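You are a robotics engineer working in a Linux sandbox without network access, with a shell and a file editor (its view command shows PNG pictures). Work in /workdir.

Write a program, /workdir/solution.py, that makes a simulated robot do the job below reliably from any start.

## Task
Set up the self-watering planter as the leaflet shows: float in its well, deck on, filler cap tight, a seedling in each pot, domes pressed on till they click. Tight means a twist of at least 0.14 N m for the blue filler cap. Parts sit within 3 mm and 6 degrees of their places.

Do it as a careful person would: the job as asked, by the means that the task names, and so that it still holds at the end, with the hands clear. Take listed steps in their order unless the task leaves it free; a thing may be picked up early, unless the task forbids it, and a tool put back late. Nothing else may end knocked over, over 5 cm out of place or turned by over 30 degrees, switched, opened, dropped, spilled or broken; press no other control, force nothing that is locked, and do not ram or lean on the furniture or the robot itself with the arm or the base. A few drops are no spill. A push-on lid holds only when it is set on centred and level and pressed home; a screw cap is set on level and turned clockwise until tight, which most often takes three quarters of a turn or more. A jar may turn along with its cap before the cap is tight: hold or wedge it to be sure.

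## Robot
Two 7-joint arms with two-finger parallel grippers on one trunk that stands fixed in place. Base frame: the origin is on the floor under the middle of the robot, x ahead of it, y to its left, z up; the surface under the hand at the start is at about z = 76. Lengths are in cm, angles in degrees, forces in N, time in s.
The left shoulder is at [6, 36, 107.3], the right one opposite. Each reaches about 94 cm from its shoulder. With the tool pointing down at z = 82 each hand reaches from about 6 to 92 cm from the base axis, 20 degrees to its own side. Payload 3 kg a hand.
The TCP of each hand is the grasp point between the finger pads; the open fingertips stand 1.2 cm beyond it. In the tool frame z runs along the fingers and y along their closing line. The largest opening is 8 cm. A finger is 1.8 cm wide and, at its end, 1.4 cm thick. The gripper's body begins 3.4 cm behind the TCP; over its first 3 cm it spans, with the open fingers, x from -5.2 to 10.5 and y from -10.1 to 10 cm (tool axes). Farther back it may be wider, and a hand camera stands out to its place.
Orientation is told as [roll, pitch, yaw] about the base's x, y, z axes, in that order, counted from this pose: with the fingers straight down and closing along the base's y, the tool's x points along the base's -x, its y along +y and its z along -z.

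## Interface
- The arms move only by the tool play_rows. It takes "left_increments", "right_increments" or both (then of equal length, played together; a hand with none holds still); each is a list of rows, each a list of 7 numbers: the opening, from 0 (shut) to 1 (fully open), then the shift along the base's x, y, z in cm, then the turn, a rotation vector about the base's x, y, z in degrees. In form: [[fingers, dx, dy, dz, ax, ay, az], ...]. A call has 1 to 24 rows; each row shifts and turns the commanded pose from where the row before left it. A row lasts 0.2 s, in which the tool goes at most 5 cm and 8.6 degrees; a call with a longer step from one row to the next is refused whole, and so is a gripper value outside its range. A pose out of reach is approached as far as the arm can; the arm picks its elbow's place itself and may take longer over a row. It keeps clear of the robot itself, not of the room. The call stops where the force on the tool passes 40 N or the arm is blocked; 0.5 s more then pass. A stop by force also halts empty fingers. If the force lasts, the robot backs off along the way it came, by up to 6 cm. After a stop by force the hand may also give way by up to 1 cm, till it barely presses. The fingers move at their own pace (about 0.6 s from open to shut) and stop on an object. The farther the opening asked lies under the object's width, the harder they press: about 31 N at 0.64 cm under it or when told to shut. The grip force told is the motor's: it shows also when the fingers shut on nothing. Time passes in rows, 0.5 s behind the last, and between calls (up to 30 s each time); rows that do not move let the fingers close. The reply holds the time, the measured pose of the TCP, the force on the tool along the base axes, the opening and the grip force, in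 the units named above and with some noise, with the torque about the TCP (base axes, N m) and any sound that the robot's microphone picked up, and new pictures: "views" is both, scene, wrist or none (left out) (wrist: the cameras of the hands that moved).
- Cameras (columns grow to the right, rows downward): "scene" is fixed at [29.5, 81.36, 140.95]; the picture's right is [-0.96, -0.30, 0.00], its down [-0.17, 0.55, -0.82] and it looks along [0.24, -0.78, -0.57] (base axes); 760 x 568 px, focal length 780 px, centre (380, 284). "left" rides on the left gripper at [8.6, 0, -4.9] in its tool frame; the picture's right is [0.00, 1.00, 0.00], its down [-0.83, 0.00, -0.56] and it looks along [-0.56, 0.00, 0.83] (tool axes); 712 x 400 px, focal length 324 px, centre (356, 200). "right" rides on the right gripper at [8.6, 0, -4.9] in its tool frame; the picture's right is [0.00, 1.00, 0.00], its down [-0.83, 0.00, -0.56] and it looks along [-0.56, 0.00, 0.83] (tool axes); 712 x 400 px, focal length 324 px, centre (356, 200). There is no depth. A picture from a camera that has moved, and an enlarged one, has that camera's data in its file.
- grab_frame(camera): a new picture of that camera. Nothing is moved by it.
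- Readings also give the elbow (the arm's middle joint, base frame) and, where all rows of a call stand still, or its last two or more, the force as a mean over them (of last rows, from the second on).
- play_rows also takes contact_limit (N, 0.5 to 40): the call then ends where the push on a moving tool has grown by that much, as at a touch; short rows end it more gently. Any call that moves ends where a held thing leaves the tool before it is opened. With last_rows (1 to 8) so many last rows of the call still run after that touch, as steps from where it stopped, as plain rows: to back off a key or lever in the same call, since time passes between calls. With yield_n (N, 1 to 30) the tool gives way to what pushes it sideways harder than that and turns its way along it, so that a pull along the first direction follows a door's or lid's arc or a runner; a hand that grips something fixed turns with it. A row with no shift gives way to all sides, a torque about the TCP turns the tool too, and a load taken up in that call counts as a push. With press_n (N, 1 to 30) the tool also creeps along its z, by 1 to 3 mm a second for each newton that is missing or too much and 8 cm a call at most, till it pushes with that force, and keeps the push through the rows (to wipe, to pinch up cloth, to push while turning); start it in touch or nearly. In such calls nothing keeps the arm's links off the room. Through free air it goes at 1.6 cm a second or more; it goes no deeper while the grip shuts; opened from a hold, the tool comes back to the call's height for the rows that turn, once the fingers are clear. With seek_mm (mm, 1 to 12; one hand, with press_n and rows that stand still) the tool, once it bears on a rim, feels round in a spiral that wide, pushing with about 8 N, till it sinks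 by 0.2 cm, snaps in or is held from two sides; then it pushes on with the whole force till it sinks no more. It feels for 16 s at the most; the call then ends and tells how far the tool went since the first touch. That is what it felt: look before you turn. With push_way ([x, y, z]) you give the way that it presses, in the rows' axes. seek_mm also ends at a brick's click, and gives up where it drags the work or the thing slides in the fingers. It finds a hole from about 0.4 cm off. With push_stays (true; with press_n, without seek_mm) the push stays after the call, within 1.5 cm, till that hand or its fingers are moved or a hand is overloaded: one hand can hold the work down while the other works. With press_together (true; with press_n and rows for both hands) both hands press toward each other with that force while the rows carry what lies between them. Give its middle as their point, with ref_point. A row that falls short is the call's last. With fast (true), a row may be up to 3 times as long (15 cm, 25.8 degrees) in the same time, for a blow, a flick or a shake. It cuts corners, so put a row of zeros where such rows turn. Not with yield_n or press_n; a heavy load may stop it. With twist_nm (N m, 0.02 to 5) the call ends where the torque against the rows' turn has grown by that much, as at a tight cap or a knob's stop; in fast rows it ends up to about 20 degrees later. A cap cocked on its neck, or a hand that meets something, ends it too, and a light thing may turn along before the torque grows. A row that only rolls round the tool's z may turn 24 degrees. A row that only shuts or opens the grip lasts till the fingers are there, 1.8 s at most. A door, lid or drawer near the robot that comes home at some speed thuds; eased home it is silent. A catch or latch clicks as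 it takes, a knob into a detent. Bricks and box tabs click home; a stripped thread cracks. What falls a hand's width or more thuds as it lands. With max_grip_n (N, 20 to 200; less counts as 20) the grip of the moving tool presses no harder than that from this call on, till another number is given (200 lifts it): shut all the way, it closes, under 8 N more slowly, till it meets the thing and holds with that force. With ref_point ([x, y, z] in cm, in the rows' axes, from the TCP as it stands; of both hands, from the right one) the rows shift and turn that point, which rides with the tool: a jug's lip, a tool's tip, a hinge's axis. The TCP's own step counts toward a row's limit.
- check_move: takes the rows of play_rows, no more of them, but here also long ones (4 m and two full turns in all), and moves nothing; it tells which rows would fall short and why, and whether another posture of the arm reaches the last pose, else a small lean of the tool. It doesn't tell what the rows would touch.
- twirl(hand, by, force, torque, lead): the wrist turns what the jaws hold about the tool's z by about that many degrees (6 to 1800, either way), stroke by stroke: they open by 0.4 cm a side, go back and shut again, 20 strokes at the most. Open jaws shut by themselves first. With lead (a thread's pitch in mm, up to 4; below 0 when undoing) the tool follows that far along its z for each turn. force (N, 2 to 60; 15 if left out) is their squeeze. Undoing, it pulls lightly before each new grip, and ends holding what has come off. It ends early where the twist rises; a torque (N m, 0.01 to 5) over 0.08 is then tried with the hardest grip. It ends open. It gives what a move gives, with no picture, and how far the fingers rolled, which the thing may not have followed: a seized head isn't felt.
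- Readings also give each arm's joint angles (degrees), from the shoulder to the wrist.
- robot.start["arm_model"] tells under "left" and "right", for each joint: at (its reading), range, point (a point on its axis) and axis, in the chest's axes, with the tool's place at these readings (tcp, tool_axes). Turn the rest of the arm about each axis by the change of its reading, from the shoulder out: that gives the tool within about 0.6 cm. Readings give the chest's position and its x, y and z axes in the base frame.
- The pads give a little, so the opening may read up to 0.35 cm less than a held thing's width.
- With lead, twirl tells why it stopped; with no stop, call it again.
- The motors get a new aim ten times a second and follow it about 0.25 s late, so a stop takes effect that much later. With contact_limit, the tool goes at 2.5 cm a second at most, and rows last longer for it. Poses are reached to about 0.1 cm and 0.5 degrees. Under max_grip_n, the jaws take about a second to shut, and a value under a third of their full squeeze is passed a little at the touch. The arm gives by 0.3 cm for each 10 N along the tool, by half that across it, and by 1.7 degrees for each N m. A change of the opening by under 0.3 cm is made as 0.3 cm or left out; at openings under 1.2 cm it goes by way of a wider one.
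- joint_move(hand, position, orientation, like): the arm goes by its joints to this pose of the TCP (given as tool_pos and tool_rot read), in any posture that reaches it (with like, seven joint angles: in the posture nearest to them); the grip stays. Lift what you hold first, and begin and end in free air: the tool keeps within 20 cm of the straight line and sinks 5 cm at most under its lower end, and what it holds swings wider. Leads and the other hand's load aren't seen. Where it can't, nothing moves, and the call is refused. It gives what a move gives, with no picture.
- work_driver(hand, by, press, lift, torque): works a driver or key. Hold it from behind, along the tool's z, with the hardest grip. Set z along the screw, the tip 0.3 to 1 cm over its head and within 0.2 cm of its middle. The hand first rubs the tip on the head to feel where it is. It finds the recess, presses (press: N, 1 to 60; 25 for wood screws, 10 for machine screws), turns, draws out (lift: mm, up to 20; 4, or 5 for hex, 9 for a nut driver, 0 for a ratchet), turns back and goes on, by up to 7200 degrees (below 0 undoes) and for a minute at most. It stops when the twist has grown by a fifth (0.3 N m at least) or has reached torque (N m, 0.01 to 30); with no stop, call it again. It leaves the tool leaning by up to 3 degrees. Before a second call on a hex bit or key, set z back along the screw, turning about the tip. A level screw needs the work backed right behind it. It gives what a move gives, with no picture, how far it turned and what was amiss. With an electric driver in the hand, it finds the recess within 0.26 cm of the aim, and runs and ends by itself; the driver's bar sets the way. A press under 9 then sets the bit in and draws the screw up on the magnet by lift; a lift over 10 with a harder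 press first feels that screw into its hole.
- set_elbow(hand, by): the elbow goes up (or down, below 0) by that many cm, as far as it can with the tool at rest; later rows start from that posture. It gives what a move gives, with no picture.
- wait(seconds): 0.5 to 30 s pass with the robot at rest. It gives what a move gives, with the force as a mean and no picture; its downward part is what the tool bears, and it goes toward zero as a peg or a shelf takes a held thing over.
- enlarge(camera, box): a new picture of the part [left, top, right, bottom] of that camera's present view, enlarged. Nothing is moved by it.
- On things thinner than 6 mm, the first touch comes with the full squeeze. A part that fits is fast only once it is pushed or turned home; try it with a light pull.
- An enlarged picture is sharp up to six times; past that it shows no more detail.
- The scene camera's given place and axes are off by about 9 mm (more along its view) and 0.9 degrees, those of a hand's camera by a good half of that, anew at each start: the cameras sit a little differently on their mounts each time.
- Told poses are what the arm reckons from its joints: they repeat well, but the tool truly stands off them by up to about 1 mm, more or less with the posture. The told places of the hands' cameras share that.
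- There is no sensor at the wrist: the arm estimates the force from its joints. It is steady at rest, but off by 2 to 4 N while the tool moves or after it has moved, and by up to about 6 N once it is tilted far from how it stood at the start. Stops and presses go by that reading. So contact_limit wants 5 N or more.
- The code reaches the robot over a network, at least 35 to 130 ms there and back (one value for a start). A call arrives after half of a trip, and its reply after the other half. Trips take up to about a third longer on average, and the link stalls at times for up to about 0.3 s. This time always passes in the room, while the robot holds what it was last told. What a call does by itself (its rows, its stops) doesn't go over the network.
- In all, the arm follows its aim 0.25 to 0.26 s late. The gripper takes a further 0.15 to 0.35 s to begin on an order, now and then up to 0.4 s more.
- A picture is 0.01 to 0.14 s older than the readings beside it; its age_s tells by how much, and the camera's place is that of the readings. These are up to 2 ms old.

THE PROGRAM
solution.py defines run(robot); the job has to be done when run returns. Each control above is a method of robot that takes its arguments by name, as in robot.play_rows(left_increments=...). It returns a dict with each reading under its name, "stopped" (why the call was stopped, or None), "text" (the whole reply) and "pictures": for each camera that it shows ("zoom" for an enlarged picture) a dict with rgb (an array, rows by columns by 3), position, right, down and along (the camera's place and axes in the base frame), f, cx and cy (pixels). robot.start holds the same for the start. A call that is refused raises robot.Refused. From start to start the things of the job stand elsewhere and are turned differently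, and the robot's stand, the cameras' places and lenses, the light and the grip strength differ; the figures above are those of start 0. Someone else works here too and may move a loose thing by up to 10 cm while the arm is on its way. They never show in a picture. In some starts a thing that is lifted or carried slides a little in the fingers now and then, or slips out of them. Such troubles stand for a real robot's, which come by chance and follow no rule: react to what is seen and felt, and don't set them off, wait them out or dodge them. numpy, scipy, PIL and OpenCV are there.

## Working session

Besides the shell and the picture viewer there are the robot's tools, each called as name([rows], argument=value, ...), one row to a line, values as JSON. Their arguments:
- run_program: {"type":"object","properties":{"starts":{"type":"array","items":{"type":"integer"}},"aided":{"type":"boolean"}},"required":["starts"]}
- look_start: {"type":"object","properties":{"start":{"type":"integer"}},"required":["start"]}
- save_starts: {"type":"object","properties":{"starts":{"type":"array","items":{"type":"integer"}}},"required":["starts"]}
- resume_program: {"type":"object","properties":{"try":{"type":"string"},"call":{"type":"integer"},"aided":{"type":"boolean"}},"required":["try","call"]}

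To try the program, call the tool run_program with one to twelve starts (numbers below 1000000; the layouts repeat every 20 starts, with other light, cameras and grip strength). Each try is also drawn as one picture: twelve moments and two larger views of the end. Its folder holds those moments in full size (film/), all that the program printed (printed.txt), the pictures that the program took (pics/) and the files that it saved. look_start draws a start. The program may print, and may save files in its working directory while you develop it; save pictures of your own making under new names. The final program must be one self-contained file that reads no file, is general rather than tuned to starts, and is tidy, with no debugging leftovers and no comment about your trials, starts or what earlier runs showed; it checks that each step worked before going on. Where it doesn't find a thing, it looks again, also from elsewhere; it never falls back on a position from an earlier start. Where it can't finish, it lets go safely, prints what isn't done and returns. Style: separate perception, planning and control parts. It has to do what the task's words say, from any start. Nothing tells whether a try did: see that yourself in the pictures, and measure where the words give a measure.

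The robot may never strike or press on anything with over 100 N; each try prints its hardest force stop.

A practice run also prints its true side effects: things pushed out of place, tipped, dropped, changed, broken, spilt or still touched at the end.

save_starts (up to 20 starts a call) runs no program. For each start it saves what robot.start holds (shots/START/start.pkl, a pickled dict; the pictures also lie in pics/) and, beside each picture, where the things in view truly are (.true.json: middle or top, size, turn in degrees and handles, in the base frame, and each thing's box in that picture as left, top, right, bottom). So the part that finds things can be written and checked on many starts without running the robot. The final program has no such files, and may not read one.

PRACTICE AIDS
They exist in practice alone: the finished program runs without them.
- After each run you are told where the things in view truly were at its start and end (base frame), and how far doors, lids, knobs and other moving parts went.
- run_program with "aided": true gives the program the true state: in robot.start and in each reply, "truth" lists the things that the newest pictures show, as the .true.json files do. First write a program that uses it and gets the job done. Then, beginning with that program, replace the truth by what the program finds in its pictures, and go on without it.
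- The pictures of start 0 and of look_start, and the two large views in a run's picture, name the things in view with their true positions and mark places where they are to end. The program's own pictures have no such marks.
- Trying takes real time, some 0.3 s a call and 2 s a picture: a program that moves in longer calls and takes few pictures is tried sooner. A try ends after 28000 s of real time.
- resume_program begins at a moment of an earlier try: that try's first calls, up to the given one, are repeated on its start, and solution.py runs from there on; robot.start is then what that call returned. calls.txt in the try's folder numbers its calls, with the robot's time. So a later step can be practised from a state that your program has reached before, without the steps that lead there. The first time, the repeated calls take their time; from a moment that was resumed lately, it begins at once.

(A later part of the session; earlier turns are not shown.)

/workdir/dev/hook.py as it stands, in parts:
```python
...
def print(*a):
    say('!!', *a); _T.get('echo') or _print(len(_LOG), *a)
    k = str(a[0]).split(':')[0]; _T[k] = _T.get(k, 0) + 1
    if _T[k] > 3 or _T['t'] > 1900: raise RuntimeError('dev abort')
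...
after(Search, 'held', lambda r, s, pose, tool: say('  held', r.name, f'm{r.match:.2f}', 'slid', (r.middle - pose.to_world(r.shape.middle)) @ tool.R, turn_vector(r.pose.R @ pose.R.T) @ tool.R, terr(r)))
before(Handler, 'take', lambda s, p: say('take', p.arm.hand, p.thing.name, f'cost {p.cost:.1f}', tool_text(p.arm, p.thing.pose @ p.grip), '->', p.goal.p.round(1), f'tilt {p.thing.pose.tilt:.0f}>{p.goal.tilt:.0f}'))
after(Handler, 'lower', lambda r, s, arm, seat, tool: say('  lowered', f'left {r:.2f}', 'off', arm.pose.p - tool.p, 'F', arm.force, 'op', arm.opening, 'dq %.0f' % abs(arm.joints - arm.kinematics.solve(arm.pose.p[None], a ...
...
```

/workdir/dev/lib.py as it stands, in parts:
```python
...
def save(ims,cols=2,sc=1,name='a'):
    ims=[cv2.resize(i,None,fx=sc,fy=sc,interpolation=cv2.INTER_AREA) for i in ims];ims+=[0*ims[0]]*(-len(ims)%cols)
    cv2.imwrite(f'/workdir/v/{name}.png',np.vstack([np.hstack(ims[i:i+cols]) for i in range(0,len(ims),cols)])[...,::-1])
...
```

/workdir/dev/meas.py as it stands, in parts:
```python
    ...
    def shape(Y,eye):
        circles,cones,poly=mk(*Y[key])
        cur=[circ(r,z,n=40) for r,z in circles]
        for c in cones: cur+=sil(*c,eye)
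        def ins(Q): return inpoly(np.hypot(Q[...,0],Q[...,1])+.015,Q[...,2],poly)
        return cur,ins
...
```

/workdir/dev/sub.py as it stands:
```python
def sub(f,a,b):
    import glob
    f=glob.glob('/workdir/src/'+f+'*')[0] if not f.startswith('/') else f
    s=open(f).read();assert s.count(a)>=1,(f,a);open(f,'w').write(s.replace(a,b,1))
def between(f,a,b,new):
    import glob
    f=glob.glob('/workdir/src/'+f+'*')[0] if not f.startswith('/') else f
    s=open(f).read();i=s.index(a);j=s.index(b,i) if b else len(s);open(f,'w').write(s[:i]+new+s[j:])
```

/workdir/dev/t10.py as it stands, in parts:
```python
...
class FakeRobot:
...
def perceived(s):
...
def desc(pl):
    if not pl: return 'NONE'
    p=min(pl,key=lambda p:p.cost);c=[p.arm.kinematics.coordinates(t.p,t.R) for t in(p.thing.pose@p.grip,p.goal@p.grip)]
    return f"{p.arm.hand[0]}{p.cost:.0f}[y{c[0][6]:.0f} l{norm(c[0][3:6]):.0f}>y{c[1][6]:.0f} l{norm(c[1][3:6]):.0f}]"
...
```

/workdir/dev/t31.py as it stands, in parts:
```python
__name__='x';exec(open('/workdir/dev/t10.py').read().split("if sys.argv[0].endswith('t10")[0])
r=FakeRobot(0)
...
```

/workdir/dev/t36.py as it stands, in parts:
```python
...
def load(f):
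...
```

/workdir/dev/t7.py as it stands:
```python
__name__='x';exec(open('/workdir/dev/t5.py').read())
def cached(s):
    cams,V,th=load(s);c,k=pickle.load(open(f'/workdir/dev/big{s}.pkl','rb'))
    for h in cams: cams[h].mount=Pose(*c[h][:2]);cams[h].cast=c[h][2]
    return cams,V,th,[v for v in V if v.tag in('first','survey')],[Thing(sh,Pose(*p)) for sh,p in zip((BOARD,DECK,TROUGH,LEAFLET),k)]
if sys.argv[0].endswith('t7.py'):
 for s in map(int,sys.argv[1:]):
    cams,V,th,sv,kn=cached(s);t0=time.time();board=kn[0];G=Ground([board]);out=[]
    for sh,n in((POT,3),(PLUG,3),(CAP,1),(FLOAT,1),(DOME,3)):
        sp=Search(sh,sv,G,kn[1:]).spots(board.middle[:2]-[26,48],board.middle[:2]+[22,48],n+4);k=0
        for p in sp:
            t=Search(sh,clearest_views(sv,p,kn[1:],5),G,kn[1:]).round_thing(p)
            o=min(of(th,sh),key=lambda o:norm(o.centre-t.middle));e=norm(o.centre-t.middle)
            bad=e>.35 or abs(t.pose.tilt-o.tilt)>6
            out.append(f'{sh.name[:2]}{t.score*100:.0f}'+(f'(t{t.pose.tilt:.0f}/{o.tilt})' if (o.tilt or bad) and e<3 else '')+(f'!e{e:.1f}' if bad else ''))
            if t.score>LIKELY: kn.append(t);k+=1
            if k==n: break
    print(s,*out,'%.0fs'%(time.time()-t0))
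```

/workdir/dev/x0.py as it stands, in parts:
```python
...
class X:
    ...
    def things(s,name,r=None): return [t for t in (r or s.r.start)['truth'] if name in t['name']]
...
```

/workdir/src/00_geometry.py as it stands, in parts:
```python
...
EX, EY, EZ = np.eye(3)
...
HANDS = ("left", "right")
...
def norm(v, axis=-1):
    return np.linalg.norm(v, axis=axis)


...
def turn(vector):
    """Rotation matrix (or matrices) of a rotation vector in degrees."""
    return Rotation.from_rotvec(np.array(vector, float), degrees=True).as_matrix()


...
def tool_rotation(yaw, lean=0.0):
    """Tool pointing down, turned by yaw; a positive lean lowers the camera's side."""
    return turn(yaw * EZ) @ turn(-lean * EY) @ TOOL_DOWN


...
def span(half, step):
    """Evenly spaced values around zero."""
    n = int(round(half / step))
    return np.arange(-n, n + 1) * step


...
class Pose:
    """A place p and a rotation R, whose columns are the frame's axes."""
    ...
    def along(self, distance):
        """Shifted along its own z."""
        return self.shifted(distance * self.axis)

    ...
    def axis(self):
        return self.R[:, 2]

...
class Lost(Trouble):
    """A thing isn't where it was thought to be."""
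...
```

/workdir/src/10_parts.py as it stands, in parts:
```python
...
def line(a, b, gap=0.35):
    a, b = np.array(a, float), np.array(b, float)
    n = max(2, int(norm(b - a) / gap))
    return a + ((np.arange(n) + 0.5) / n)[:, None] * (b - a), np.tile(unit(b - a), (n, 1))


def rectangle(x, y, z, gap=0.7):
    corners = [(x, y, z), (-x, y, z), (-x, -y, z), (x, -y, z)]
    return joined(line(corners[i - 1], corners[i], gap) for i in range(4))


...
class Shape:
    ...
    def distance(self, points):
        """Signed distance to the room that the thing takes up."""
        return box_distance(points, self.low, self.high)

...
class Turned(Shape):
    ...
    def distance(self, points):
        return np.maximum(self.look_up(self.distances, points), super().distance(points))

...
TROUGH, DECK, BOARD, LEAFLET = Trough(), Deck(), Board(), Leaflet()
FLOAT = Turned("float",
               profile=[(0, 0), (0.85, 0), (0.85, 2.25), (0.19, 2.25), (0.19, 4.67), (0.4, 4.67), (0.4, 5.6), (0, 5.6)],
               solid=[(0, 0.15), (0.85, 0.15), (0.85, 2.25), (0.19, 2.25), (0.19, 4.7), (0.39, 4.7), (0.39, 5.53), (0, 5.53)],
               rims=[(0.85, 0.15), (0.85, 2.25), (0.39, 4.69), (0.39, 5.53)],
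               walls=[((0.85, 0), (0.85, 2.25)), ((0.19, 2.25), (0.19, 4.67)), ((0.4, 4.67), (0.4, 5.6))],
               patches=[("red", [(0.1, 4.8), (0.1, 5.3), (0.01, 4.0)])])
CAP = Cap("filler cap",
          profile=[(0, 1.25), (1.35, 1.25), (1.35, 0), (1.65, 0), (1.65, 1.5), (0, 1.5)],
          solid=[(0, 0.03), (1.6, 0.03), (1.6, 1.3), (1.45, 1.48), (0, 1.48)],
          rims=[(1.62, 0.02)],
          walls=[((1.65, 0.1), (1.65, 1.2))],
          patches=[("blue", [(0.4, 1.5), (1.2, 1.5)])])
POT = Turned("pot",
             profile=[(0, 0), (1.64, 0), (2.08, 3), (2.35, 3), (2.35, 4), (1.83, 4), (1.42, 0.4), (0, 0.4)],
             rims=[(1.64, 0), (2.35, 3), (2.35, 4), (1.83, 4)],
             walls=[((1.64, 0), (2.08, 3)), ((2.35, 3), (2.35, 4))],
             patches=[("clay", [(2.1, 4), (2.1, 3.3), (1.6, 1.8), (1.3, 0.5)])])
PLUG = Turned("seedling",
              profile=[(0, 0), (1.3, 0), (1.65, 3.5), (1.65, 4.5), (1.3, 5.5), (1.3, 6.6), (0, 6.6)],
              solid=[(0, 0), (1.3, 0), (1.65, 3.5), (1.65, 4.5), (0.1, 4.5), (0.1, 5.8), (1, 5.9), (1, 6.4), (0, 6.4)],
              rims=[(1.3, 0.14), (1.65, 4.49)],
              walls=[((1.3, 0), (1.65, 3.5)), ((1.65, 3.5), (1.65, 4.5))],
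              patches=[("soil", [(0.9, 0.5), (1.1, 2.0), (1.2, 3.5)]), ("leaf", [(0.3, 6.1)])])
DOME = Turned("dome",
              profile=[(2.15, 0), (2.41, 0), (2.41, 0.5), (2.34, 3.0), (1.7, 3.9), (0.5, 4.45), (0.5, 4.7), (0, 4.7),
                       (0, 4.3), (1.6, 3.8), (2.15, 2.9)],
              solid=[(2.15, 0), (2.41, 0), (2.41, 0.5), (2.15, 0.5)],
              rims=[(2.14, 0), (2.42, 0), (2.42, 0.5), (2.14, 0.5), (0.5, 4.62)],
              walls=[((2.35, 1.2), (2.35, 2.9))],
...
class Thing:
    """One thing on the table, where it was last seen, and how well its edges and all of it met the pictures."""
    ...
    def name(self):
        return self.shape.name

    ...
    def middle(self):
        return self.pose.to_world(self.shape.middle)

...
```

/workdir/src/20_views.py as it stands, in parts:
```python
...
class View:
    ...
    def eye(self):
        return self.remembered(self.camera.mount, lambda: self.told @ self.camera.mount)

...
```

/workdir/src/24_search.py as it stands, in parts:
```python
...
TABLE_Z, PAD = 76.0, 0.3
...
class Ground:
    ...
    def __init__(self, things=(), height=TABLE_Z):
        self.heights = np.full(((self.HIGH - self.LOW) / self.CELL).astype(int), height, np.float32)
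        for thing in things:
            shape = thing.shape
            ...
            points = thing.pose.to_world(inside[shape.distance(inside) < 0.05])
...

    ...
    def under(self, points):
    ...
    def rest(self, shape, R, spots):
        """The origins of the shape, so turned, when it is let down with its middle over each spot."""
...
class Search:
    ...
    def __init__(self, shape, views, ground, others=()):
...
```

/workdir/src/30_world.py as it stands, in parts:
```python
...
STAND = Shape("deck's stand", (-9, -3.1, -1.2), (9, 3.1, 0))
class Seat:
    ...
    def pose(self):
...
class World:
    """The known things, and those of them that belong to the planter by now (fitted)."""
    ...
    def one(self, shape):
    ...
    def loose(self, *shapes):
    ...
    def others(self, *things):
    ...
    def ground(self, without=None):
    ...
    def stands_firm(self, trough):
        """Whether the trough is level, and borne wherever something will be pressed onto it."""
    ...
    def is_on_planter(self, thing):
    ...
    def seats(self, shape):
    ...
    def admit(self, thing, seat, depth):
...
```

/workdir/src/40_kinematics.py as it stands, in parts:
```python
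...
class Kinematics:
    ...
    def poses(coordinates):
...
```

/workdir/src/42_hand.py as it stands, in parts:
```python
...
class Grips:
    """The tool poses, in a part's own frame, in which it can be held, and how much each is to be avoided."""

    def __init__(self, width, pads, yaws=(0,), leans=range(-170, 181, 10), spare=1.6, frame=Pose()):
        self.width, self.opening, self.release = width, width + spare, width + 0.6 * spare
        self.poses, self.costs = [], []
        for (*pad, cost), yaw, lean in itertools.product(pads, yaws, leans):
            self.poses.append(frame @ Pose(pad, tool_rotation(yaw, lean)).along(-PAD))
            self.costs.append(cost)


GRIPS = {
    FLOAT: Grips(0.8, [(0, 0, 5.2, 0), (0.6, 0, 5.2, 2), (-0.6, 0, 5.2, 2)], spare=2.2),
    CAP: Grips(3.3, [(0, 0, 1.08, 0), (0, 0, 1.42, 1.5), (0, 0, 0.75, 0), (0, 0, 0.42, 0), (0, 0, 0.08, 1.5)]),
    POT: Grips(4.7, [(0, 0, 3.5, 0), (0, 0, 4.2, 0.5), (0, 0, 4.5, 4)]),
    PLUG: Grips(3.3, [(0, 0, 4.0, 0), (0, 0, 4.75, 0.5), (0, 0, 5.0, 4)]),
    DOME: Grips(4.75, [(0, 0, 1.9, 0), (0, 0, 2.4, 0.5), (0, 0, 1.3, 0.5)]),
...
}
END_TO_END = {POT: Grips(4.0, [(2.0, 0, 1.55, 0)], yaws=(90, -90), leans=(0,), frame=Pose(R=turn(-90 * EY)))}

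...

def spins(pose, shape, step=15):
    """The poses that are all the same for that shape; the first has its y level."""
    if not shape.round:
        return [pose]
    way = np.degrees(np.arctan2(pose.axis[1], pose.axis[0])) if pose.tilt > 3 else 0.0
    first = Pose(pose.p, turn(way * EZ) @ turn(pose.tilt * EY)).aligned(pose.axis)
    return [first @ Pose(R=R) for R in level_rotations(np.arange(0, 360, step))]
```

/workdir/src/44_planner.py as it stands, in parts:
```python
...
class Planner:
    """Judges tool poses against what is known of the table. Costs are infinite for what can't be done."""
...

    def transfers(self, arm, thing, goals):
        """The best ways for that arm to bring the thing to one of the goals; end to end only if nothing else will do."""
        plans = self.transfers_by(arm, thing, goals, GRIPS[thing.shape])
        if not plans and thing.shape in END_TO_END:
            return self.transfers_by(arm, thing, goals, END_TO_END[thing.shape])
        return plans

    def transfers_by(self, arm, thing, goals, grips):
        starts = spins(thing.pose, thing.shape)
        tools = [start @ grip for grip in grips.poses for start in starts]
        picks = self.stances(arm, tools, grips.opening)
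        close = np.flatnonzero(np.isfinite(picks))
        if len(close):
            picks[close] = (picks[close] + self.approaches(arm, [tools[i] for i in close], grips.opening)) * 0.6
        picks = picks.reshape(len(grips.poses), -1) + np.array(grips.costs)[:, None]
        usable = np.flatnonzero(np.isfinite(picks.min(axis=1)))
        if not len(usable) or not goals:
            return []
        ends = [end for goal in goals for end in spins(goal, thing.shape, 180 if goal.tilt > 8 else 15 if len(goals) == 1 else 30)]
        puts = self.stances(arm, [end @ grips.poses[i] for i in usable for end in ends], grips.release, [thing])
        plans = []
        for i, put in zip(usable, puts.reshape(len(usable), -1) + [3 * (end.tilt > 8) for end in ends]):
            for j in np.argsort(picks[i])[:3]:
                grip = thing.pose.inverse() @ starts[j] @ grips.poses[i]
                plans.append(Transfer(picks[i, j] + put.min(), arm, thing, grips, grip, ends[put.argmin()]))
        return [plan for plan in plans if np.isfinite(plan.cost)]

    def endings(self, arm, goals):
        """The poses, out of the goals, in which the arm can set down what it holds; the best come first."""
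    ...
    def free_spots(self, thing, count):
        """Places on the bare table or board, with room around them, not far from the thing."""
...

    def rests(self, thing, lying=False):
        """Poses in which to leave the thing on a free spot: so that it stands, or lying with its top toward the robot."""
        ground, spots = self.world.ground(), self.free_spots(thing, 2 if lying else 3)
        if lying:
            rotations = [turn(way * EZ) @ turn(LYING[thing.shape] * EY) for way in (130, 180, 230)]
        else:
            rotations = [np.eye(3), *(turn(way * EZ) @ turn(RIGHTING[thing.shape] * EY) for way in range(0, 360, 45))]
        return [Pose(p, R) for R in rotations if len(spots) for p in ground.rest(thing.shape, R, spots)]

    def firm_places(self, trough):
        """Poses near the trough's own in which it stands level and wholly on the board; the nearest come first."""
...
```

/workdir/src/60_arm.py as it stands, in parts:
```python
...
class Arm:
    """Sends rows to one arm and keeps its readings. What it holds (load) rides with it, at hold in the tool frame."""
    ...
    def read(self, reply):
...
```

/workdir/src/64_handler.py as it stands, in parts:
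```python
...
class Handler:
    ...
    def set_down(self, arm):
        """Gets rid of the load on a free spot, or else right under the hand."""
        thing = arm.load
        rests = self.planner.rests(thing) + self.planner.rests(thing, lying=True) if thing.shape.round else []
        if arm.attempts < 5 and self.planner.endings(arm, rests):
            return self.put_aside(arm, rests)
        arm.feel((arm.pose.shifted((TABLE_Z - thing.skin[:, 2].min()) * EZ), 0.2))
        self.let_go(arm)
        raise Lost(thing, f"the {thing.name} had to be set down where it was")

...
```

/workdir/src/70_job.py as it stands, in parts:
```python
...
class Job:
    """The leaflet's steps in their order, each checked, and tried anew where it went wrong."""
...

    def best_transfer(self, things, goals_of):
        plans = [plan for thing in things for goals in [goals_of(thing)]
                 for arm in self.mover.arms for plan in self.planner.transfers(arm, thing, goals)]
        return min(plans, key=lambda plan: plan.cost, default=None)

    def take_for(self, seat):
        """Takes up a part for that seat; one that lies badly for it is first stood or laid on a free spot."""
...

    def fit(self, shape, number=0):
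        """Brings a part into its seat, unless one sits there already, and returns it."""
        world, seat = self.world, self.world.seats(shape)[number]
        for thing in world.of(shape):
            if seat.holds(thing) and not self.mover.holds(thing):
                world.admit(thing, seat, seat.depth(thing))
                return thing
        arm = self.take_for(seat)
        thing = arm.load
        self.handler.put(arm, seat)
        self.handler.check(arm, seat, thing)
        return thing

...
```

```bash
cd /workdir && cat > dev/t43.py <<'EOF'
"Monte-Carlo of dropped parts: t43.py seed0 seed1 [shape]"
import sys
A=sys.argv[1:];sys.argv=['x']
exec(open('/workdir/dev/t10.py').read())
import copy
WORLDS=[1,2,3,4,5,6,7,9,10,11,12,14,15,16,17]
TILTS={FLOAT:[90,90,90,0],CAP:[0,180,180,90],POT:[79,79,180,0],PLUG:[84,84,84,0],DOME:[89,152,0]}
_C={}
def case(seed,only=None):
    rng=np.random.default_rng(seed);s=WORLDS[rng.integers(len(WORLDS))]
    if s not in _C: _C[s]=(perceived(s),FakeRobot(s))
    W0,r=_C[s];W=World();W.clutter=W0.clutter;W.things=[Thing(t.shape,t.pose) for t in W0.things]
    P=Planner(W);tr=W.one(TROUGH)
    if not W.stands_firm(tr): tr.pose=P.firm_places(tr)[0]
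    W.fitted=[tr];W.level=tr.pose.p[2]
    order=[(FLOAT,0),(DECK,0),(CAP,0)]+[(sh,i) for sh in(POT,PLUG,DOME) for i in range(3)]
    k=[0,2,3,4,5,6,7,8,9,10,11,0,2][rng.integers(13)]
    for sh,i in order[:k]:
        t=W.loose(sh)[rng.integers(len(W.loose(sh)))]
        if sh is DECK: W.things.append(Thing(STAND,t.pose))
        W.admit(t,W.seats(sh)[i],0.6)
    sh,i=order[k];seat=W.seats(sh)[i];t=W.loose(sh)[rng.integers(len(W.loose(sh)))];g=W.ground(t)
    if only and sh.name[:2] not in only: return None
    p0=t.pose.p
    for _ in range(500):
        u=rng.random();xy=(p0+u*(seat.pose.p-p0))[:2]+rng.normal(size=2)*4.5
        tilt=TILTS[sh][rng.integers(len(TILTS[sh]))];R=turn(rng.random()*360*EZ)@turn(tilt*EY)
        t.pose=Pose(g.rest(sh,R,xy[None])[0],R);sk=t.skin
        if any(o.distance(sk).min()<-0.02 for o in W.others(t)): continue
        if W.clutter.distance(sk).min()<0: continue
        low=sk[sk[:,2]<sk[:,2].min()+0.4]
        if (low[:,2]-g.under(low)>0.6).mean()>0.25: continue
        if any(o.shape.round and norm((o.middle-t.middle)[:2])<o.shape.radius+.5 for o in W.others(t)): continue
        return s,W,P,r,seat,t
def solve(W,P,r,seat,t):
    j=Job.__new__(Job);j.world,j.planner=W,P
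    class M: arms=[Arm(r,h) for h in HANDS]
    j.mover=M;out=[]
    class H:
        def take(s,p):
            gi=[k for k,v in globals().items() if isinstance(v,dict) and k.isupper() and any(p.grips is g or isinstance(g,(list,tuple)) and p.grips in g for g in v.values())]
            out.append(f'{p.thing.pose.tilt:.0f}>{p.goal.tilt:.0f}'+('' if p.thing is t else ' '+p.thing.name)+(f' w{p.grips.width}' if p.grips is not GRIPS.get(p.thing.shape) else '')+' '+desc([p]));s.p=p
        def put_aside(s,arm,goals):
            q=s.p.thing;q.pose=goals[0]
            if q.pose.tilt<45: q.pose=Pose(W.ground(q).rest(q.shape,np.eye(3),q.pose.p[None,:2])[0])
    j.handler=H();old=W.loose
    W.loose=lambda *sh:[x for x in old(*sh) if x is t or x.shape is not t.shape or len(sh)>1]
    try: j.take_for(seat);return True,out
    except Trouble: return False,out
if A and A[0].lstrip('@').split(',')[0].isdigit():
  for seed in (map(int,A[0][1:].split(',')) if A[0][0]=='@' else range(int(A[0]),int(A[1]))):
    c=case(seed,A[2:] or None)
    if not c: continue
    s,W,P,r,seat,t=c;t0=time.time();sk=t.skin
    near=sorted((round(float(o.distance(sk).min()),1),o.name) for o in W.others(t) if o.shape is not STAND)[:2]
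    head=f'{seed} w{s} {t.name} t{t.pose.tilt:.0f} {t.middle.round(1)} {"ONPLANTER " if W.is_on_planter(t) else ""}{near} cl{W.clutter.distance(sk).min():.0f}'
    ok,out=solve(W,P,r,seat,t)
    print('ok  ' if ok else 'FAIL',head,'|',' ; '.join(out),'%.0fs'%(time.time()-t0),flush=True)
EOF
(timeout 550 python dev/t43.py 0 200 > dev/mc_a.txt 2>&1 &) ; timeout 550 python dev/t43.py 200 400 > dev/mc_b.txt 2>&1; sleep 3; cat dev/mc_a.txt dev/mc_b.txt | cut -c1-4 | sort | uniq -c;  grep -h FAIL dev/mc_?.txt | sort -k4,5 | cut -c1-200
```

```text
    131 FAIL
    269 ok  
FAIL 104 w12 dome t152 [56.9 -2.4 78.2] [(1.8, 'trough'), (3.6, 'deck')] cl27 |  4s
FAIL 181 w12 dome t152 [71.1 -1.8 79.2] [(0.1, 'trough'), (1.6, 'deck')] cl15 |  3s
FAIL 213 w3 dome t152 [ 48.  -15.2  78.2] [(2.0, 'trough'), (3.9, 'deck')] cl28 |  4s
FAIL 284 w4 dome t152 [61.7 -7.1 79.2] [(0.3, 'trough'), (1.8, 'deck')] cl15 |  4s
FAIL 293 w2 dome t152 [ 74.2 -11.6  79.2] [(1.8, 'trough'), (3.4, 'deck')] cl14 |  2s
FAIL 300 w1 dome t152 [43.6  0.2 78.2] [(1.6, 'trough'), (3.3, 'deck')] cl33 |  4s
FAIL 372 w10 dome t152 [ 83.4 -24.3  78.2] [(10.2, 'trough'), (11.2, 'leaflet')] cl5 |  2s
FAIL 390 w11 dome t152 [ 61.7 -22.5  79.2] [(1.7, 'trough'), (3.2, 'deck')] cl13 |  3s
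FAIL 105 w5 dome t89 [72.3  8.  80.8] [(3.5, 'leaflet'), (5.0, 'trough')] cl10 |  2s
FAIL 294 w2 dome t89 [ 58.5 -14.   78.4] [(1.5, 'trough'), (3.8, 'deck')] cl20 |  2s
FAIL 345 w5 dome t89 [53.8 10.3 78.4] [(0.9, 'trough'), (3.2, 'deck')] cl29 |  2s
FAIL 353 w3 dome t89 [ 49.6 -14.2  78.4] [(0.3, 'trough'), (2.6, 'pot')] cl27 |  2s
FAIL 42 w2 dome t89 [88.  -5.5 78.4] [(2.7, 'leaflet'), (15.7, 'trough')] cl2 |  1s
FAIL 7 w17 dome t89 [ 58.6 -11.9  79.4] [(0.4, 'trough'), (2.1, 'deck')] cl15 |  2s
FAIL 101 w5 filler cap t180 [69.  -7.3 77.8] [(0.5, 'dome'), (1.1, 'dome')] cl15 |  5s
FAIL 11 w3 filler cap t180 [ 70.5 -23.7  77.7] [(5.0, 'dome'), (6.0, 'dome')] cl9 |  3s
FAIL 111 w9 filler cap t90 [ 57.2 -20.6  78.6] [(4.0, 'dome'), (4.0, 'trough')] cl12 |  2s
FAIL 118 w6 filler cap t180 [56.6 -1.4 77.8] [(2.3, 'trough'), (4.9, 'deck')] cl19 |  6s
FAIL 133 w9 filler cap t180 [46.8 -8.1 76.8] [(2.9, 'trough'), (5.8, 'deck')] cl28 |  5s
FAIL 134 w14 filler cap t180 [ 54.1 -27.5  77.8] [(0.3, 'dome'), (3.6, 'dome')] cl10 |  4s
FAIL 147 w1 filler cap t180 [ 52.1 -25.8  77.9] [(0.7, 'trough'), (3.0, 'float')] cl17 |  5s
FAIL 149 w5 filler cap t180 [70.7  6.  79.1] [(4.1, 'trough'), (5.4, 'deck')] cl14 |  5s
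FAIL 153 w12 filler cap t180 [70.4 -5.9 77.8] [(0.3, 'trough'), (3.2, 'float')] cl17 |  5s
FAIL 156 w17 filler cap t180 [ 54.5 -33.   76.8] [(4.0, 'dome'), (7.9, 'dome')] cl5 |  3s
FAIL 158 w7 filler cap t180 [48.7 -5.8 77.8] [(0.7, 'trough'), (3.5, 'float')] cl17 |  6s
FAIL 167 w14 filler cap t90 [ 58.  -15.9  78.6] [(1.1, 'trough'), (3.3, 'deck')] cl15 |  2s
FAIL 183 w17 filler cap t180 [56.7 -6.  77.8] [(0.0, 'trough'), (3.9, 'deck')] cl16 |  6s
FAIL 188 w7 filler cap t180 [57.3  4.6 77.8] [(0.6, 'trough'), (4.0, 'deck')] cl17 |  5s
FAIL 197 w17 filler cap t180 [ 55.9 -19.2  77.8] [(4.3, 'trough'), (4.6, 'dome')] cl13 |  5s
FAIL 201 w5 filler cap t180 [75.7 -1.5 77.7] [(1.7, 'dome'), (8.6, 'dome')] cl8 |  4s
FAIL 208 w16 filler cap t90 [59.8 -5.4 77.6] [(0.4, 'trough'), (3.3, 'float')] cl25 |  2s
FAIL 242 w14 filler cap t180 [56.9 -3.  77.7] [(1.0, 'trough'), (4.1, 'deck')] cl18 |  5s
FAIL 244 w17 filler cap t180 [ 48.2 -17.1  77.9] [(2.0, 'trough'), (4.5, 'deck')] cl17 |  5s
FAIL 274 w9 filler cap t180 [ 49.6 -17.3  76.8] [(1.3, 'trough'), (4.8, 'deck')] cl19 |  5s
FAIL 275 w4 filler cap t90 [66.  -3.3 79.9] [(4.9, 'leaflet'), (5.2, 'trough')] cl12 |  2s
FAIL 295 w3 filler cap t180 [ 78.4 -20.1  76.8] [(8.0, 'leaflet'), (9.9, 'dome')] cl2 |  2s
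FAIL 316 w1 filler cap t0 [ 44.4 -35.9  76.8] [(2.4, 'dome'), (11.2, 'trough')] cl13 |  3s
FAIL 318 w2 filler cap t180 [57.7 -8.5 76.8] [(3.2, 'trough'), (5.8, 'deck')] cl27 |  5s
FAIL 328 w5 filler cap t180 [70.5 -0.7 77.8] [(2.7, 'dome'), (3.9, 'trough')] cl14 |  5s
FAIL 330 w9 filler cap t180 [ 58.9 -17.8  77.7] [(1.3, 'trough'), (4.2, 'deck')] cl14 |  6s
FAIL 332 w7 filler cap t180 [45.3  9.5 76.8] [(0.8, 'trough'), (5.1, 'deck')] cl29 |  5s
FAIL 336 w6 filler cap t180 [62.3  2.7 79.1] [(3.3, 'leaflet'), (8.1, 'seedling')] cl17 |  5s
FAIL 360 w16 filler cap t180 [ 64.7 -11.4  77.9] [(0.2, 'trough'), (2.5, 'float')] cl17 |  5s
FAIL 366 w1 filler cap t180 [ 50.  -26.7  77.9] [(1.3, 'dome'), (1.6, 'trough')] cl17 |  5s
FAIL 375 w5 filler cap t180 [62.7 -9.1 77.8] [(1.2, 'dome'), (4.0, 'trough')] cl14 |  5s
FAIL 4 w12 filler cap t180 [75.1 -6.5 77.8] [(5.1, 'trough'), (6.8, 'deck')] cl13 |  3s
FAIL 41 w11 filler cap t180 [ 79.5 -17.1  76.8] [(7.4, 'dome'), (10.1, 'leaflet')] cl4 |  2s
FAIL 44 w12 filler cap t180 [70.6 -6.4 77.8] [(0.5, 'trough'), (3.4, 'float')] cl17 |  4s
FAIL 64 w9 filler cap t180 [ 49.5 -12.3  76.8] [(0.2, 'trough'), (3.1, 'float')] cl23 |  5s
FAIL 82 w12 filler cap t180 [ 70.6 -11.1  77.7] [(1.6, 'trough'), (4.5, 'deck')] cl15 |  4s
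FAIL 117 w2 float t90 [ 65.  -16.7  78. ] [(0.5, 'trough'), (1.3, 'filler cap')] cl15 |  1s
FAIL 120 w5 float t90 [79.7 -9.  76.8] [(2.3, 'dome'), (7.0, 'deck')] cl6 |  1s
FAIL 127 w9 float t90 [ 75.1 -15.3  76.8] [(4.0, 'dome'), (4.3, 'deck')] cl3 |  1s
FAIL 13 w16 float t90 [72.5 -9.2 77.9] [(0.4, 'trough'), (1.6, 'deck')] cl16 |  1s
FAIL 137 w9 float t90 [ 61.8 -21.4  77.8] [(0.2, 'dome'), (1.3, 'filler cap')] cl12 |  2s
FAIL 142 w1 float t90 [ 58.  -21.4  77.9] [(0.4, 'deck'), (2.2, 'trough')] cl18 |  1s
FAIL 162 w9 float t90 [ 73.8 -18.8  77.2] [(2.1, 'dome'), (4.0, 'dome')] cl5 |  1s
FAIL 174 w6 float t90 [46.1 13.5 77.9] [(0.1, 'seedling'), (2.7, 'trough')] cl32 |  2s
FAIL 176 w4 float t90 [ 59.  -16.3  78. ] [(1.1, 'trough'), (5.3, 'deck')] cl14 |  1s
FAIL 184 w6 float t90 [57.4 -6.3 77.8] [(1.1, 'deck'), (3.3, 'trough')] cl18 |  1s
FAIL 196 w4 float t90 [ 65.7 -16.2  77.9] [(2.5, 'deck'), (3.5, 'filler cap')] cl13 |  1s
FAIL 216 w17 float t90 [69.7 -6.9 76.8] [(1.8, 'deck'), (4.6, 'leaflet')] cl4 |  1s
FAIL 223 w6 float t90 [ 56.4 -11.2  77.9] [(1.6, 'deck'), (1.6, 'trough')] cl18 |  1s
FAIL 230 w10 float t90 [ 74.4 -27.   77.8] [(1.0, 'dome'), (1.3, 'deck')] cl14 |  1s
FAIL 279 w10 float t90 [ 56.7 -25.5  76.8] [(5.4, 'trough'), (6.3, 'dome')] cl21 |  1s
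FAIL 28 w11 float t90 [ 69.  -18.1  77.9] [(0.4, 'deck'), (1.1, 'trough')] cl14 |  1s
FAIL 29 w17 float t90 [61.6 -7.3 79.6] [(0.0, 'deck'), (3.7, 'trough')] cl11 |  1s
FAIL 306 w15 float t90 [ 74.2 -36.6  77.8] [(2.1, 'dome'), (5.5, 'dome')] cl6 |  1s
FAIL 31 w10 float t90 [ 76.2 -42.6  76.8] [(6.6, 'dome'), (7.8, 'dome')] cl6 |  1s
FAIL 314 w7 float t90 [53.9 -8.1 77.8] [(3.5, 'trough'), (4.2, 'dome')] cl14 |  1s
FAIL 326 w4 float t90 [62.4 -3.9 77.9] [(0.1, 'deck'), (2.1, 'trough')] cl15 |  1s
FAIL 337 w5 float t90 [79.3 -8.9 76.8] [(3.1, 'dome'), (5.8, 'deck')] cl6 |  1s
FAIL 350 w6 float t90 [57.4 -8.8 77.9] [(0.9, 'deck'), (2.9, 'trough')] cl17 |  1s
FAIL 383 w5 float t90 [71.  -4.4 77.8] [(0.0, 'dome'), (0.9, 'deck')] cl12 |  1s
FAIL 53 w14 float t90 [58.2  5.5 77.8] [(0.3, 'deck'), (3.7, 'trough')] cl22 |  1s
FAIL 74 w3 float t90 [ 75.5 -14.9  76.8] [(2.6, 'deck'), (3.1, 'leaflet')] cl3 |  1s
FAIL 9 w7 float t90 [59.  -5.5 77.8] [(1.5, 'trough'), (1.9, 'deck')] cl13 |  1s
FAIL 155 w2 pot t180 [74.7 23.5 79. ] [(2.3, 'seedling'), (2.7, 'seedling')] cl9 |  2s
FAIL 187 w10 pot t180 [66.2 13.6 79.1] [(0.1, 'seedling'), (4.3, 'seedling')] cl24 |  3s
FAIL 202 w3 pot t180 [61.3 13.  79. ] [(0.4, 'seedling'), (4.1, 'seedling')] cl10 |  3s
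FAIL 24 w6 pot t180 [43.5 23.6 78. ] [(6.2, 'seedling'), (11.5, 'seedling')] cl23 |  2s
FAIL 253 w10 pot t180 [69.5 16.8 79. ] [(2.8, 'pot'), (4.1, 'seedling')] cl21 |  2s
FAIL 263 w15 pot t180 [67.3 15.9 79. ] [(3.2, 'seedling'), (4.7, 'seedling')] cl22 |  2s
FAIL 303 w7 pot t180 [43.1 29.8 78. ] [(2.6, 'seedling'), (4.1, 'pot')] cl31 |  3s
FAIL 323 w15 pot t180 [68.2 13.9 79. ] [(1.4, 'seedling'), (3.6, 'seedling')] cl24 |  3s
FAIL 329 w12 pot t180 [72.2 19.  79.1] [(0.7, 'trough'), (1.3, 'seedling')] cl22 |  3s
FAIL 331 w2 pot t180 [71.4 28.  79. ] [(5.8, 'seedling'), (6.3, 'seedling')] cl14 |  2s
FAIL 348 w4 pot t180 [56.6 25.9 79. ] [(1.2, 'seedling'), (4.5, 'pot')] cl23 |  3s
FAIL 35 w2 pot t180 [52.  33.4 78. ] [(11.8, 'seedling'), (20.1, 'trough')] cl22 |  1s
FAIL 355 w9 pot t180 [59.2 17.3 78.9] [(1.0, 'seedling'), (1.0, 'seedling')] cl27 |  4s
FAIL 385 w16 pot t180 [77.2 19.5 79. ] [(1.1, 'seedling'), (2.2, 'leaflet')] cl20 |  2s
FAIL 386 w6 pot t180 [59.1  6.9 79. ] [(3.8, 'seedling'), (4.2, 'seedling')] cl21 |  4s
FAIL 54 w5 pot t180 [68.7 38.4 79. ] [(1.4, 'pot'), (4.2, 'seedling')] cl20 |  2s
FAIL 70 w11 pot t180 [63.  19.6 79.1] [(3.0, 'seedling'), (7.0, 'seedling')] cl24 |  2s
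FAIL 83 w14 pot t180 [51.  20.4 79. ] [(2.6, 'seedling'), (5.0, 'seedling')] cl25 |  3s
FAIL 12 w11 pot t79 [68.5 11.3 79.1] [(1.5, 'seedling'), (1.9, 'seedling')] cl24 |  1s
FAIL 250 w6 pot t79 [59.3  9.6 79.1] [(1.2, 'seedling'), (2.2, 'seedling')] cl23 |  2s
FAIL 322 w2 pot t79 [65.7 16.9 79.2] [(0.3, 'trough'), (1.4, 'seedling')] cl15 |  2s
FAIL 380 w10 pot t79 [72.4  2.4 79.1] [(0.1, 'trough'), (2.0, 'deck')] cl22 |  1s
FAIL 138 w11 seedling t84 [70.4 18.3 78.6] [(4.8, 'leaflet'), (7.8, 'trough')] cl26 |  1s
FAIL 139 w7 seedling t84 [58.2 32.8 78.8] [(2.4, 'seedling'), (5.8, 'seedling')] cl24 | 84>84 l8[y97 l26>y-180 l166] ; 84>84 l4[y-0 l16>y-0 l16] ; 84>84 l4[y-0 l16>y-0 l16] ; 84>84 l4[y-0 l16>y-0 l16]
FAIL 143 w16 seedling t84 [72.5 22.7 78.6] [(0.1, 'seedling'), (2.7, 'trough')] cl25 |  1s
FAIL 154 w5 seedling t84 [67.8 22.7 78.6] [(0.2, 'trough'), (3.3, 'deck')] cl20 |  1s
FAIL 169 w16 seedling t84 [70.9 23.7 78.7] [(4.4, 'trough'), (6.3, 'deck')] cl27 |  1s
FAIL 175 w14 seedling t84 [63.  15.3 78.5] [(2.5, 'leaflet'), (8.9, 'trough')] cl24 |  1s
FAIL 186 w1 seedling t84 [ 41.1 -10.4  77.6] [(3.2, 'trough'), (4.9, 'pot')] cl32 |  2s
FAIL 19 w10 seedling t84 [72.4  5.2 78.6] [(1.0, 'trough'), (3.3, 'seedling')] cl23 |  1s
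FAIL 190 w5 seedling t84 [64.9 25.9 78.7] [(0.4, 'trough'), (1.4, 'seedling')] cl26 |  1s
FAIL 204 w14 seedling t84 [48.8 18.  78.6] [(1.6, 'seedling'), (7.0, 'trough')] cl27 |  1s
FAIL 221 w6 seedling t84 [54.1 10.2 78.6] [(1.0, 'trough'), (1.5, 'seedling')] cl26 |  2s
FAIL 224 w15 seedling t84 [74.5 14.6 78.5] [(0.2, 'leaflet'), (11.1, 'trough')] cl24 |  1s
FAIL 227 w7 seedling t84 [51.4 26.9 78.8] [(0.7, 'seedling'), (1.6, 'trough')] cl30 |  1s
FAIL 235 w12 seedling t84 [58.4  4.9 77.6] [(0.9, 'trough'), (3.7, 'pot')] cl29 |  1s
FAIL 238 w11 seedling t84 [67.5  7.3 78.6] [(0.7, 'trough'), (2.0, 'seedling')] cl21 |  1s
FAIL 243 w16 seedling t84 [75.6 12.6 79.9] [(2.6, 'trough'), (3.7, 'deck')] cl15 |  1s
FAIL 245 w17 seedling t84 [62.2 14.8 78.6] [(0.5, 'seedling'), (2.3, 'leaflet')] cl20 |  1s
FAIL 270 w10 seedling t84 [68.9  8.9 78.6] [(1.3, 'seedling'), (1.9, 'trough')] cl28 |  1s
FAIL 281 w9 seedling t84 [60.8 17.2 78.5] [(0.5, 'seedling'), (3.5, 'trough')] cl24 |  2s
FAIL 290 w5 seedling t84 [69.9 30.4 78.6] [(0.6, 'seedling'), (4.0, 'leaflet')] cl27 |  1s
FAIL 298 w9 seedling t84 [61.3 15.7 78.5] [(1.0, 'trough'), (3.2, 'seedling')] cl24 |  2s
FAIL 310 w3 seedling t84 [58.6  5.5 78.6] [(0.4, 'trough'), (0.6, 'seedling')] cl11 |  2s
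FAIL 312 w1 seedling t84 [ 42.9 -15.3  77.6] [(2.0, 'trough'), (4.8, 'pot')] cl28 |  2s
FAIL 325 w1 seedling t84 [43.9 12.8 77.6] [(3.2, 'seedling'), (6.6, 'trough')] cl39 |  1s
FAIL 334 w11 seedling t84 [60.5 11.7 78.7] [(0.5, 'trough'), (2.4, 'seedling')] cl29 |  2s
FAIL 359 w9 seedling t84 [62.   1.9 78.5] [(1.6, 'trough'), (3.6, 'deck')] cl18 |  2s
FAIL 376 w6 seedling t84 [56.6 -1.8 78.6] [(2.3, 'trough'), (4.2, 'deck')] cl19 |  2s
FAIL 384 w3 seedling t84 [48.  -2.4 77.6] [(2.2, 'trough'), (4.7, 'deck')] cl23 |  2s
FAIL 45 w16 seedling t84 [75.4 16.7 78.6] [(1.6, 'trough'), (3.1, 'leaflet')] cl18 |  1s
FAIL 67 w14 seedling t84 [58.1  9.4 78.6] [(3.3, 'trough'), (4.0, 'seedling')] cl22 |  2s
FAIL 78 w12 seedling t84 [77.9 23.8 78.7] [(2.4, 'leaflet'), (3.2, 'seedling')] cl23 |  1s
FAIL 87 w11 seedling t84 [63.3 13.1 78.7] [(2.2, 'trough'), (4.1, 'deck')] cl29 |  2s
```

```bash
cd /workdir && cp -r src dev/src_024 && python - <<'EOF'
exec(open('/workdir/dev/sub.py').read())
sub('42','''    def __init__(self, width, pads, yaws=(0,), leans=range(-170, 181, 10), spare=1.6, frame=Pose()):
        self.width, self.opening, self.release = width, width + spare, width + 0.6 * spare
        self.poses, self.costs = [], []
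        for (*pad, cost), yaw, lean in itertools.product(pads, yaws, leans):
            self.poses.append(frame @ Pose(pad, tool_rotation(yaw, lean)).along(-PAD))
            self.costs.append(cost)
''','''    def __init__(self, width, pads, yaws=(0,), leans=range(-170, 181, 10), spare=1.6, back=0.0, frame=Pose()):
        self.width, self.opening, self.release = width, width + spare, width + 0.6 * spare
        self.poses, self.costs = [], []
        for (*pad, cost), yaw, lean in itertools.product(pads, yaws, leans):
            self.poses.append(frame @ Pose(pad, tool_rotation(yaw, lean)).along(-PAD - back))
            self.costs.append(cost)


def by_fingertips(width, *heights):
    return Grips(width, [(0, 0, z, 0) for z in heights], spare=1.0, back=0.5)


def end_to_end(shape, out):
    """Grips on a lying part's two ends, that far above its axis."""
    return Grips(shape.height, [(shape.height / 2, 0, out, 0)], (90, -90), span(20, 10), 1.2, frame=Pose(R=turn(-90 * EY)))
''')
between('42','END_TO_END =','def spins','''# Poorer grips, which will do to move a part out of a tight place.
SPARE_GRIPS = {
    FLOAT: [by_fingertips(1.7, 0.6, 1.6), end_to_end(FLOAT, 0.3)],
    CAP: [by_fingertips(3.3, 0.4, 1.1), end_to_end(CAP, 1.0)],
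    POT: [by_fingertips(4.7, 3.5), by_fingertips(3.8, 1.0), end_to_end(POT, 1.55)],
    PLUG: [by_fingertips(3.3, 4.0, 3.0), by_fingertips(3.0, 1.2)],
    DOME: [by_fingertips(4.75, 1.0, 2.2), end_to_end(DOME, 0.3)],
}

# The tilt at which each part lies on its side; one from which it falls onto its foot, and one onto its side.
LYING = {FLOAT: 90, CAP: 90, POT: 79, PLUG: 84, DOME: 89}
RIGHTING = {FLOAT: 12, CAP: 28, POT: 16, PLUG: 12, DOME: 24}
TOPPLING = {FLOAT: 90, CAP: 102, POT: 115, PLUG: 84, DOME: 110}


''')
between('44','    def transfers(self','        starts = spins','''    def transfers(self, arm, thing, goals, grips):
        """The best ways for that arm to bring the thing to one of the goals."""
''')
sub('44','''    def rests(self, thing, lying=False):
        """Poses in which to leave the thing on a free spot: so that it stands, or lying with its top toward the robot."""
        ground, spots = self.world.ground(), self.free_spots(thing, 2 if lying else 3)
        if lying:
            rotations = [turn(way * EZ) @ turn(LYING[thing.shape] * EY) for way in (130, 180, 230)]
        else:
            rotations = [np.eye(3), *(turn(way * EZ) @ turn(RIGHTING[thing.shape] * EY) for way in range(0, 360, 45))]
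        return [Pose(p, R) for R in rotations if len(spots) for p in ground.rest(thing.shape, R, spots)]
''','''    def rests(self, thing, tilt, ways=range(0, 360, 45)):
        """Poses in which to leave the thing on a free spot, with its top tilted by that much in one of those ways."""
        ground, spots = self.world.ground(), self.free_spots(thing, 3)
        rotations = [turn(way * EZ) @ turn(tilt * EY) for way in (ways if tilt % 180 else (0,))]
        return [Pose(p, R) for R in rotations if len(spots) for p in ground.rest(thing.shape, R, spots)]

    def standing_rests(self, thing):
        return self.rests(thing, 0) + self.rests(thing, RIGHTING[thing.shape])

    def lying_rests(self, thing):
        return self.rests(thing, LYING[thing.shape], (130, 180, 230))
''')
sub('64','''rests = self.planner.rests(thing) + self.planner.rests(thing, lying=True) if thing.shape.round else []''','''rests = self.planner.standing_rests(thing) + self.planner.lying_rests(thing) if thing.shape.round else []''')
between('70','    def best_transfer','    def fit(','''    def best_transfer(self, things, goals_of, spare=False):
        plans = [plan for thing in things for goals in [goals_of(thing)] for arm in self.mover.arms
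                 for grips in (SPARE_GRIPS[thing.shape] if spare else [GRIPS[thing.shape]])
                 for plan in self.planner.transfers(arm, thing, goals, grips)]
        return min(plans, key=lambda plan: plan.cost, default=None)

    def way_out(self, things):
        planner = self.planner
        for goals_of in (planner.standing_rests, planner.lying_rests, lambda thing: planner.rests(thing, TOPPLING[thing.shape]), lambda thing: planner.rests(thing, round(thing.pose.tilt))):
            for spare in (False, True):
                plan = self.best_transfer(things, goals_of, spare)
                if plan:
                    return plan

    def take_for(self, seat):
        """Takes up a part for that seat; one that lies badly for it is first stood or laid on a free spot."""
        for arm in self.mover.arms:
            if arm.load and arm.load.shape is seat.shape and arm.attempts < 2 and self.planner.endings(arm, [seat.pose]):
                return arm
            if arm.load:
                self.handler.set_down(arm)
        for _ in range(5):
            things = self.world.loose(seat.shape)
            things = [thing for thing in things if self.world.is_on_planter(thing)] or things
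            direct, aside = self.best_transfer(things, lambda thing: [seat.pose]), None
            if seat.shape.round and direct and direct.thing.pose.tilt > 45:
                aside = self.best_transfer(things, self.planner.standing_rests)
            if direct and not (aside and aside.cost + self.DETOUR < direct.cost):
                self.handler.take(direct)
                return direct.arm
            if seat.shape.round:
                aside = aside or self.way_out(things)
            if not aside:
                break
            self.handler.take(aside)
            self.handler.put_aside(aside.arm, [aside.goal])
        raise Lost(things[0], f"no {seat.shape.name} can be grasped")

''')
sub('/workdir/dev/t43.py',"            if q.pose.tilt<45:","            if 45<q.pose.tilt<120:\n                R=turn(np.degrees(np.arctan2(q.pose.axis[1],q.pose.axis[0]))*EZ)@turn(LYING[q.shape]*EY);q.pose=Pose(W.ground(q).rest(q.shape,R,q.middle[None,:2])[0],R)\n            if q.pose.tilt<45:")
sub('/workdir/dev/t43.py',"+' '+desc([p]))","+f' c{p.cost:.0f}')")
EOF
cat > dev/mc.sh <<'EOF'
#!/bin/bash
# rerun the failures of the last Monte-Carlo: mc.sh in out
cd /workdir; S=$(grep -h FAIL $1 | awk '{print $2}'); A=$(echo "$S" | awk 'NR%2==0' | paste -sd,); B=$(echo "$S" | awk 'NR%2==1' | paste -sd,)
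python dev/t43.py @$A > /tmp/mca.txt 2>&1 & python dev/t43.py @$B > /tmp/mcb.txt 2>&1; wait; cat /tmp/mca.txt /tmp/mcb.txt > $2
cut -c1-4 $2 | sort | uniq -c; grep FAIL $2 | sort -k4,5 | cut -c6-220
EOF
chmod +x dev/mc.sh; cat dev/mc_a.txt dev/mc_b.txt > dev/mc0.txt; dev/mc.sh dev/mc0.txt dev/mc1.txt
```

```text
     33 FAIL
     98 ok  
42 w2 dome t89 [88.  -5.5 78.4] [(2.7, 'leaflet'), (15.7, 'trough')] cl2 |  3s
101 w5 filler cap t180 [69.  -7.3 77.8] [(0.5, 'dome'), (1.1, 'dome')] cl15 |  11s
328 w5 filler cap t180 [70.5 -0.7 77.8] [(2.7, 'dome'), (3.9, 'trough')] cl14 |  11s
117 w2 float t90 [ 65.  -16.7  78. ] [(0.5, 'trough'), (1.3, 'filler cap')] cl15 |  4s
142 w1 float t90 [ 58.  -21.4  77.9] [(0.4, 'deck'), (2.2, 'trough')] cl18 |  5s
216 w17 float t90 [69.7 -6.9 76.8] [(1.8, 'deck'), (4.6, 'leaflet')] cl4 |  4s
223 w6 float t90 [ 56.4 -11.2  77.9] [(1.6, 'deck'), (1.6, 'trough')] cl18 |  5s
230 w10 float t90 [ 74.4 -27.   77.8] [(1.0, 'dome'), (1.3, 'deck')] cl14 |  4s
326 w4 float t90 [62.4 -3.9 77.9] [(0.1, 'deck'), (2.1, 'trough')] cl15 |  5s
337 w5 float t90 [79.3 -8.9 76.8] [(3.1, 'dome'), (5.8, 'deck')] cl6 |  3s
350 w6 float t90 [57.4 -8.8 77.9] [(0.9, 'deck'), (2.9, 'trough')] cl17 |  5s
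383 w5 float t90 [71.  -4.4 77.8] [(0.0, 'dome'), (0.9, 'deck')] cl12 |  4s
53 w14 float t90 [58.2  5.5 77.8] [(0.3, 'deck'), (3.7, 'trough')] cl22 |  5s
74 w3 float t90 [ 75.5 -14.9  76.8] [(2.6, 'deck'), (3.1, 'leaflet')] cl3 |  3s
12 w11 pot t79 [68.5 11.3 79.1] [(1.5, 'seedling'), (1.9, 'seedling')] cl24 |  5s
322 w2 pot t79 [65.7 16.9 79.2] [(0.3, 'trough'), (1.4, 'seedling')] cl15 |  5s
154 w5 seedling t84 [67.8 22.7 78.6] [(0.2, 'trough'), (3.3, 'deck')] cl20 |  4s
175 w14 seedling t84 [63.  15.3 78.5] [(2.5, 'leaflet'), (8.9, 'trough')] cl24 |  5s
190 w5 seedling t84 [64.9 25.9 78.7] [(0.4, 'trough'), (1.4, 'seedling')] cl26 |  5s
221 w6 seedling t84 [54.1 10.2 78.6] [(1.0, 'trough'), (1.5, 'seedling')] cl26 |  7s
224 w15 seedling t84 [74.5 14.6 78.5] [(0.2, 'leaflet'), (11.1, 'trough')] cl24 |  4s
235 w12 seedling t84 [58.4  4.9 77.6] [(0.9, 'trough'), (3.7, 'pot')] cl29 |  6s
238 w11 seedling t84 [67.5  7.3 78.6] [(0.7, 'trough'), (2.0, 'seedling')] cl21 |  5s
243 w16 seedling t84 [75.6 12.6 79.9] [(2.6, 'trough'), (3.7, 'deck')] cl15 |  4s
245 w17 seedling t84 [62.2 14.8 78.6] [(0.5, 'seedling'), (2.3, 'leaflet')] cl20 |  5s
281 w9 seedling t84 [60.8 17.2 78.5] [(0.5, 'seedling'), (3.5, 'trough')] cl24 |  5s
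310 w3 seedling t84 [58.6  5.5 78.6] [(0.4, 'trough'), (0.6, 'seedling')] cl11 |  6s
312 w1 seedling t84 [ 42.9 -15.3  77.6] [(2.0, 'trough'), (4.8, 'pot')] cl28 |  6s
359 w9 seedling t84 [62.   1.9 78.5] [(1.6, 'trough'), (3.6, 'deck')] cl18 |  6s
376 w6 seedling t84 [56.6 -1.8 78.6] [(2.3, 'trough'), (4.2, 'deck')] cl19 |  6s
384 w3 seedling t84 [48.  -2.4 77.6] [(2.2, 'trough'), (4.7, 'deck')] cl23 |  6s
67 w14 seedling t84 [58.1  9.4 78.6] [(3.3, 'trough'), (4.0, 'seedling')] cl22 |  6s
78 w12 seedling t84 [77.9 23.8 78.7] [(2.4, 'leaflet'), (3.2, 'seedling')] cl23 |  4s
```

```bash
cd /workdir && cat > dev/t44.py <<'EOF'
"draw MC cases from above"
import sys
B=sys.argv[1:];sys.argv=['x'];exec(open('/workdir/dev/t43.py').read())
ims=[]
for seed in map(int,B):
    s,W,P,r,seat,t=case(seed);im=np.full((300,300,3),255,np.uint8)
    px=lambda p:np.int32(np.c_[150-(p[:,1]-t.middle[1])*9,150-(p[:,0]-t.middle[0])*9])
    for o in sorted(W.things,key=lambda o:o.middle[2]):
        c=(255,0,0) if o is t else {BOARD:(220,230,240),TROUGH:(150,150,150),DECK:(0,160,0),LEAFLET:(200,200,100),POT:(200,120,60),PLUG:(90,60,30),DOME:(120,200,255),CAP:(0,0,255),FLOAT:(255,150,150)}.get(o.shape,(0,0,0))
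        cv2.fillConvexPoly(im,cv2.convexHull(px(o.skin)),c)
    cv2.line(im,tuple(px(t.middle[None])[0]),tuple(px(t.pose.along(t.shape.height).p[None])[0]),(0,0,0),2)
    cv2.putText(im,f'{seed} {t.name}',(4,16),0,.55,(0,0,0),2);cv2.rectangle(im,(0,0),(299,299),(0,0,0));ims.append(im)
save(ims,6,.8)
EOF
python dev/t44.py $(grep FAIL dev/mc1.txt | sort -k4,5 | awk '{print $2}' | head -36)
```

```text
(no output)
```

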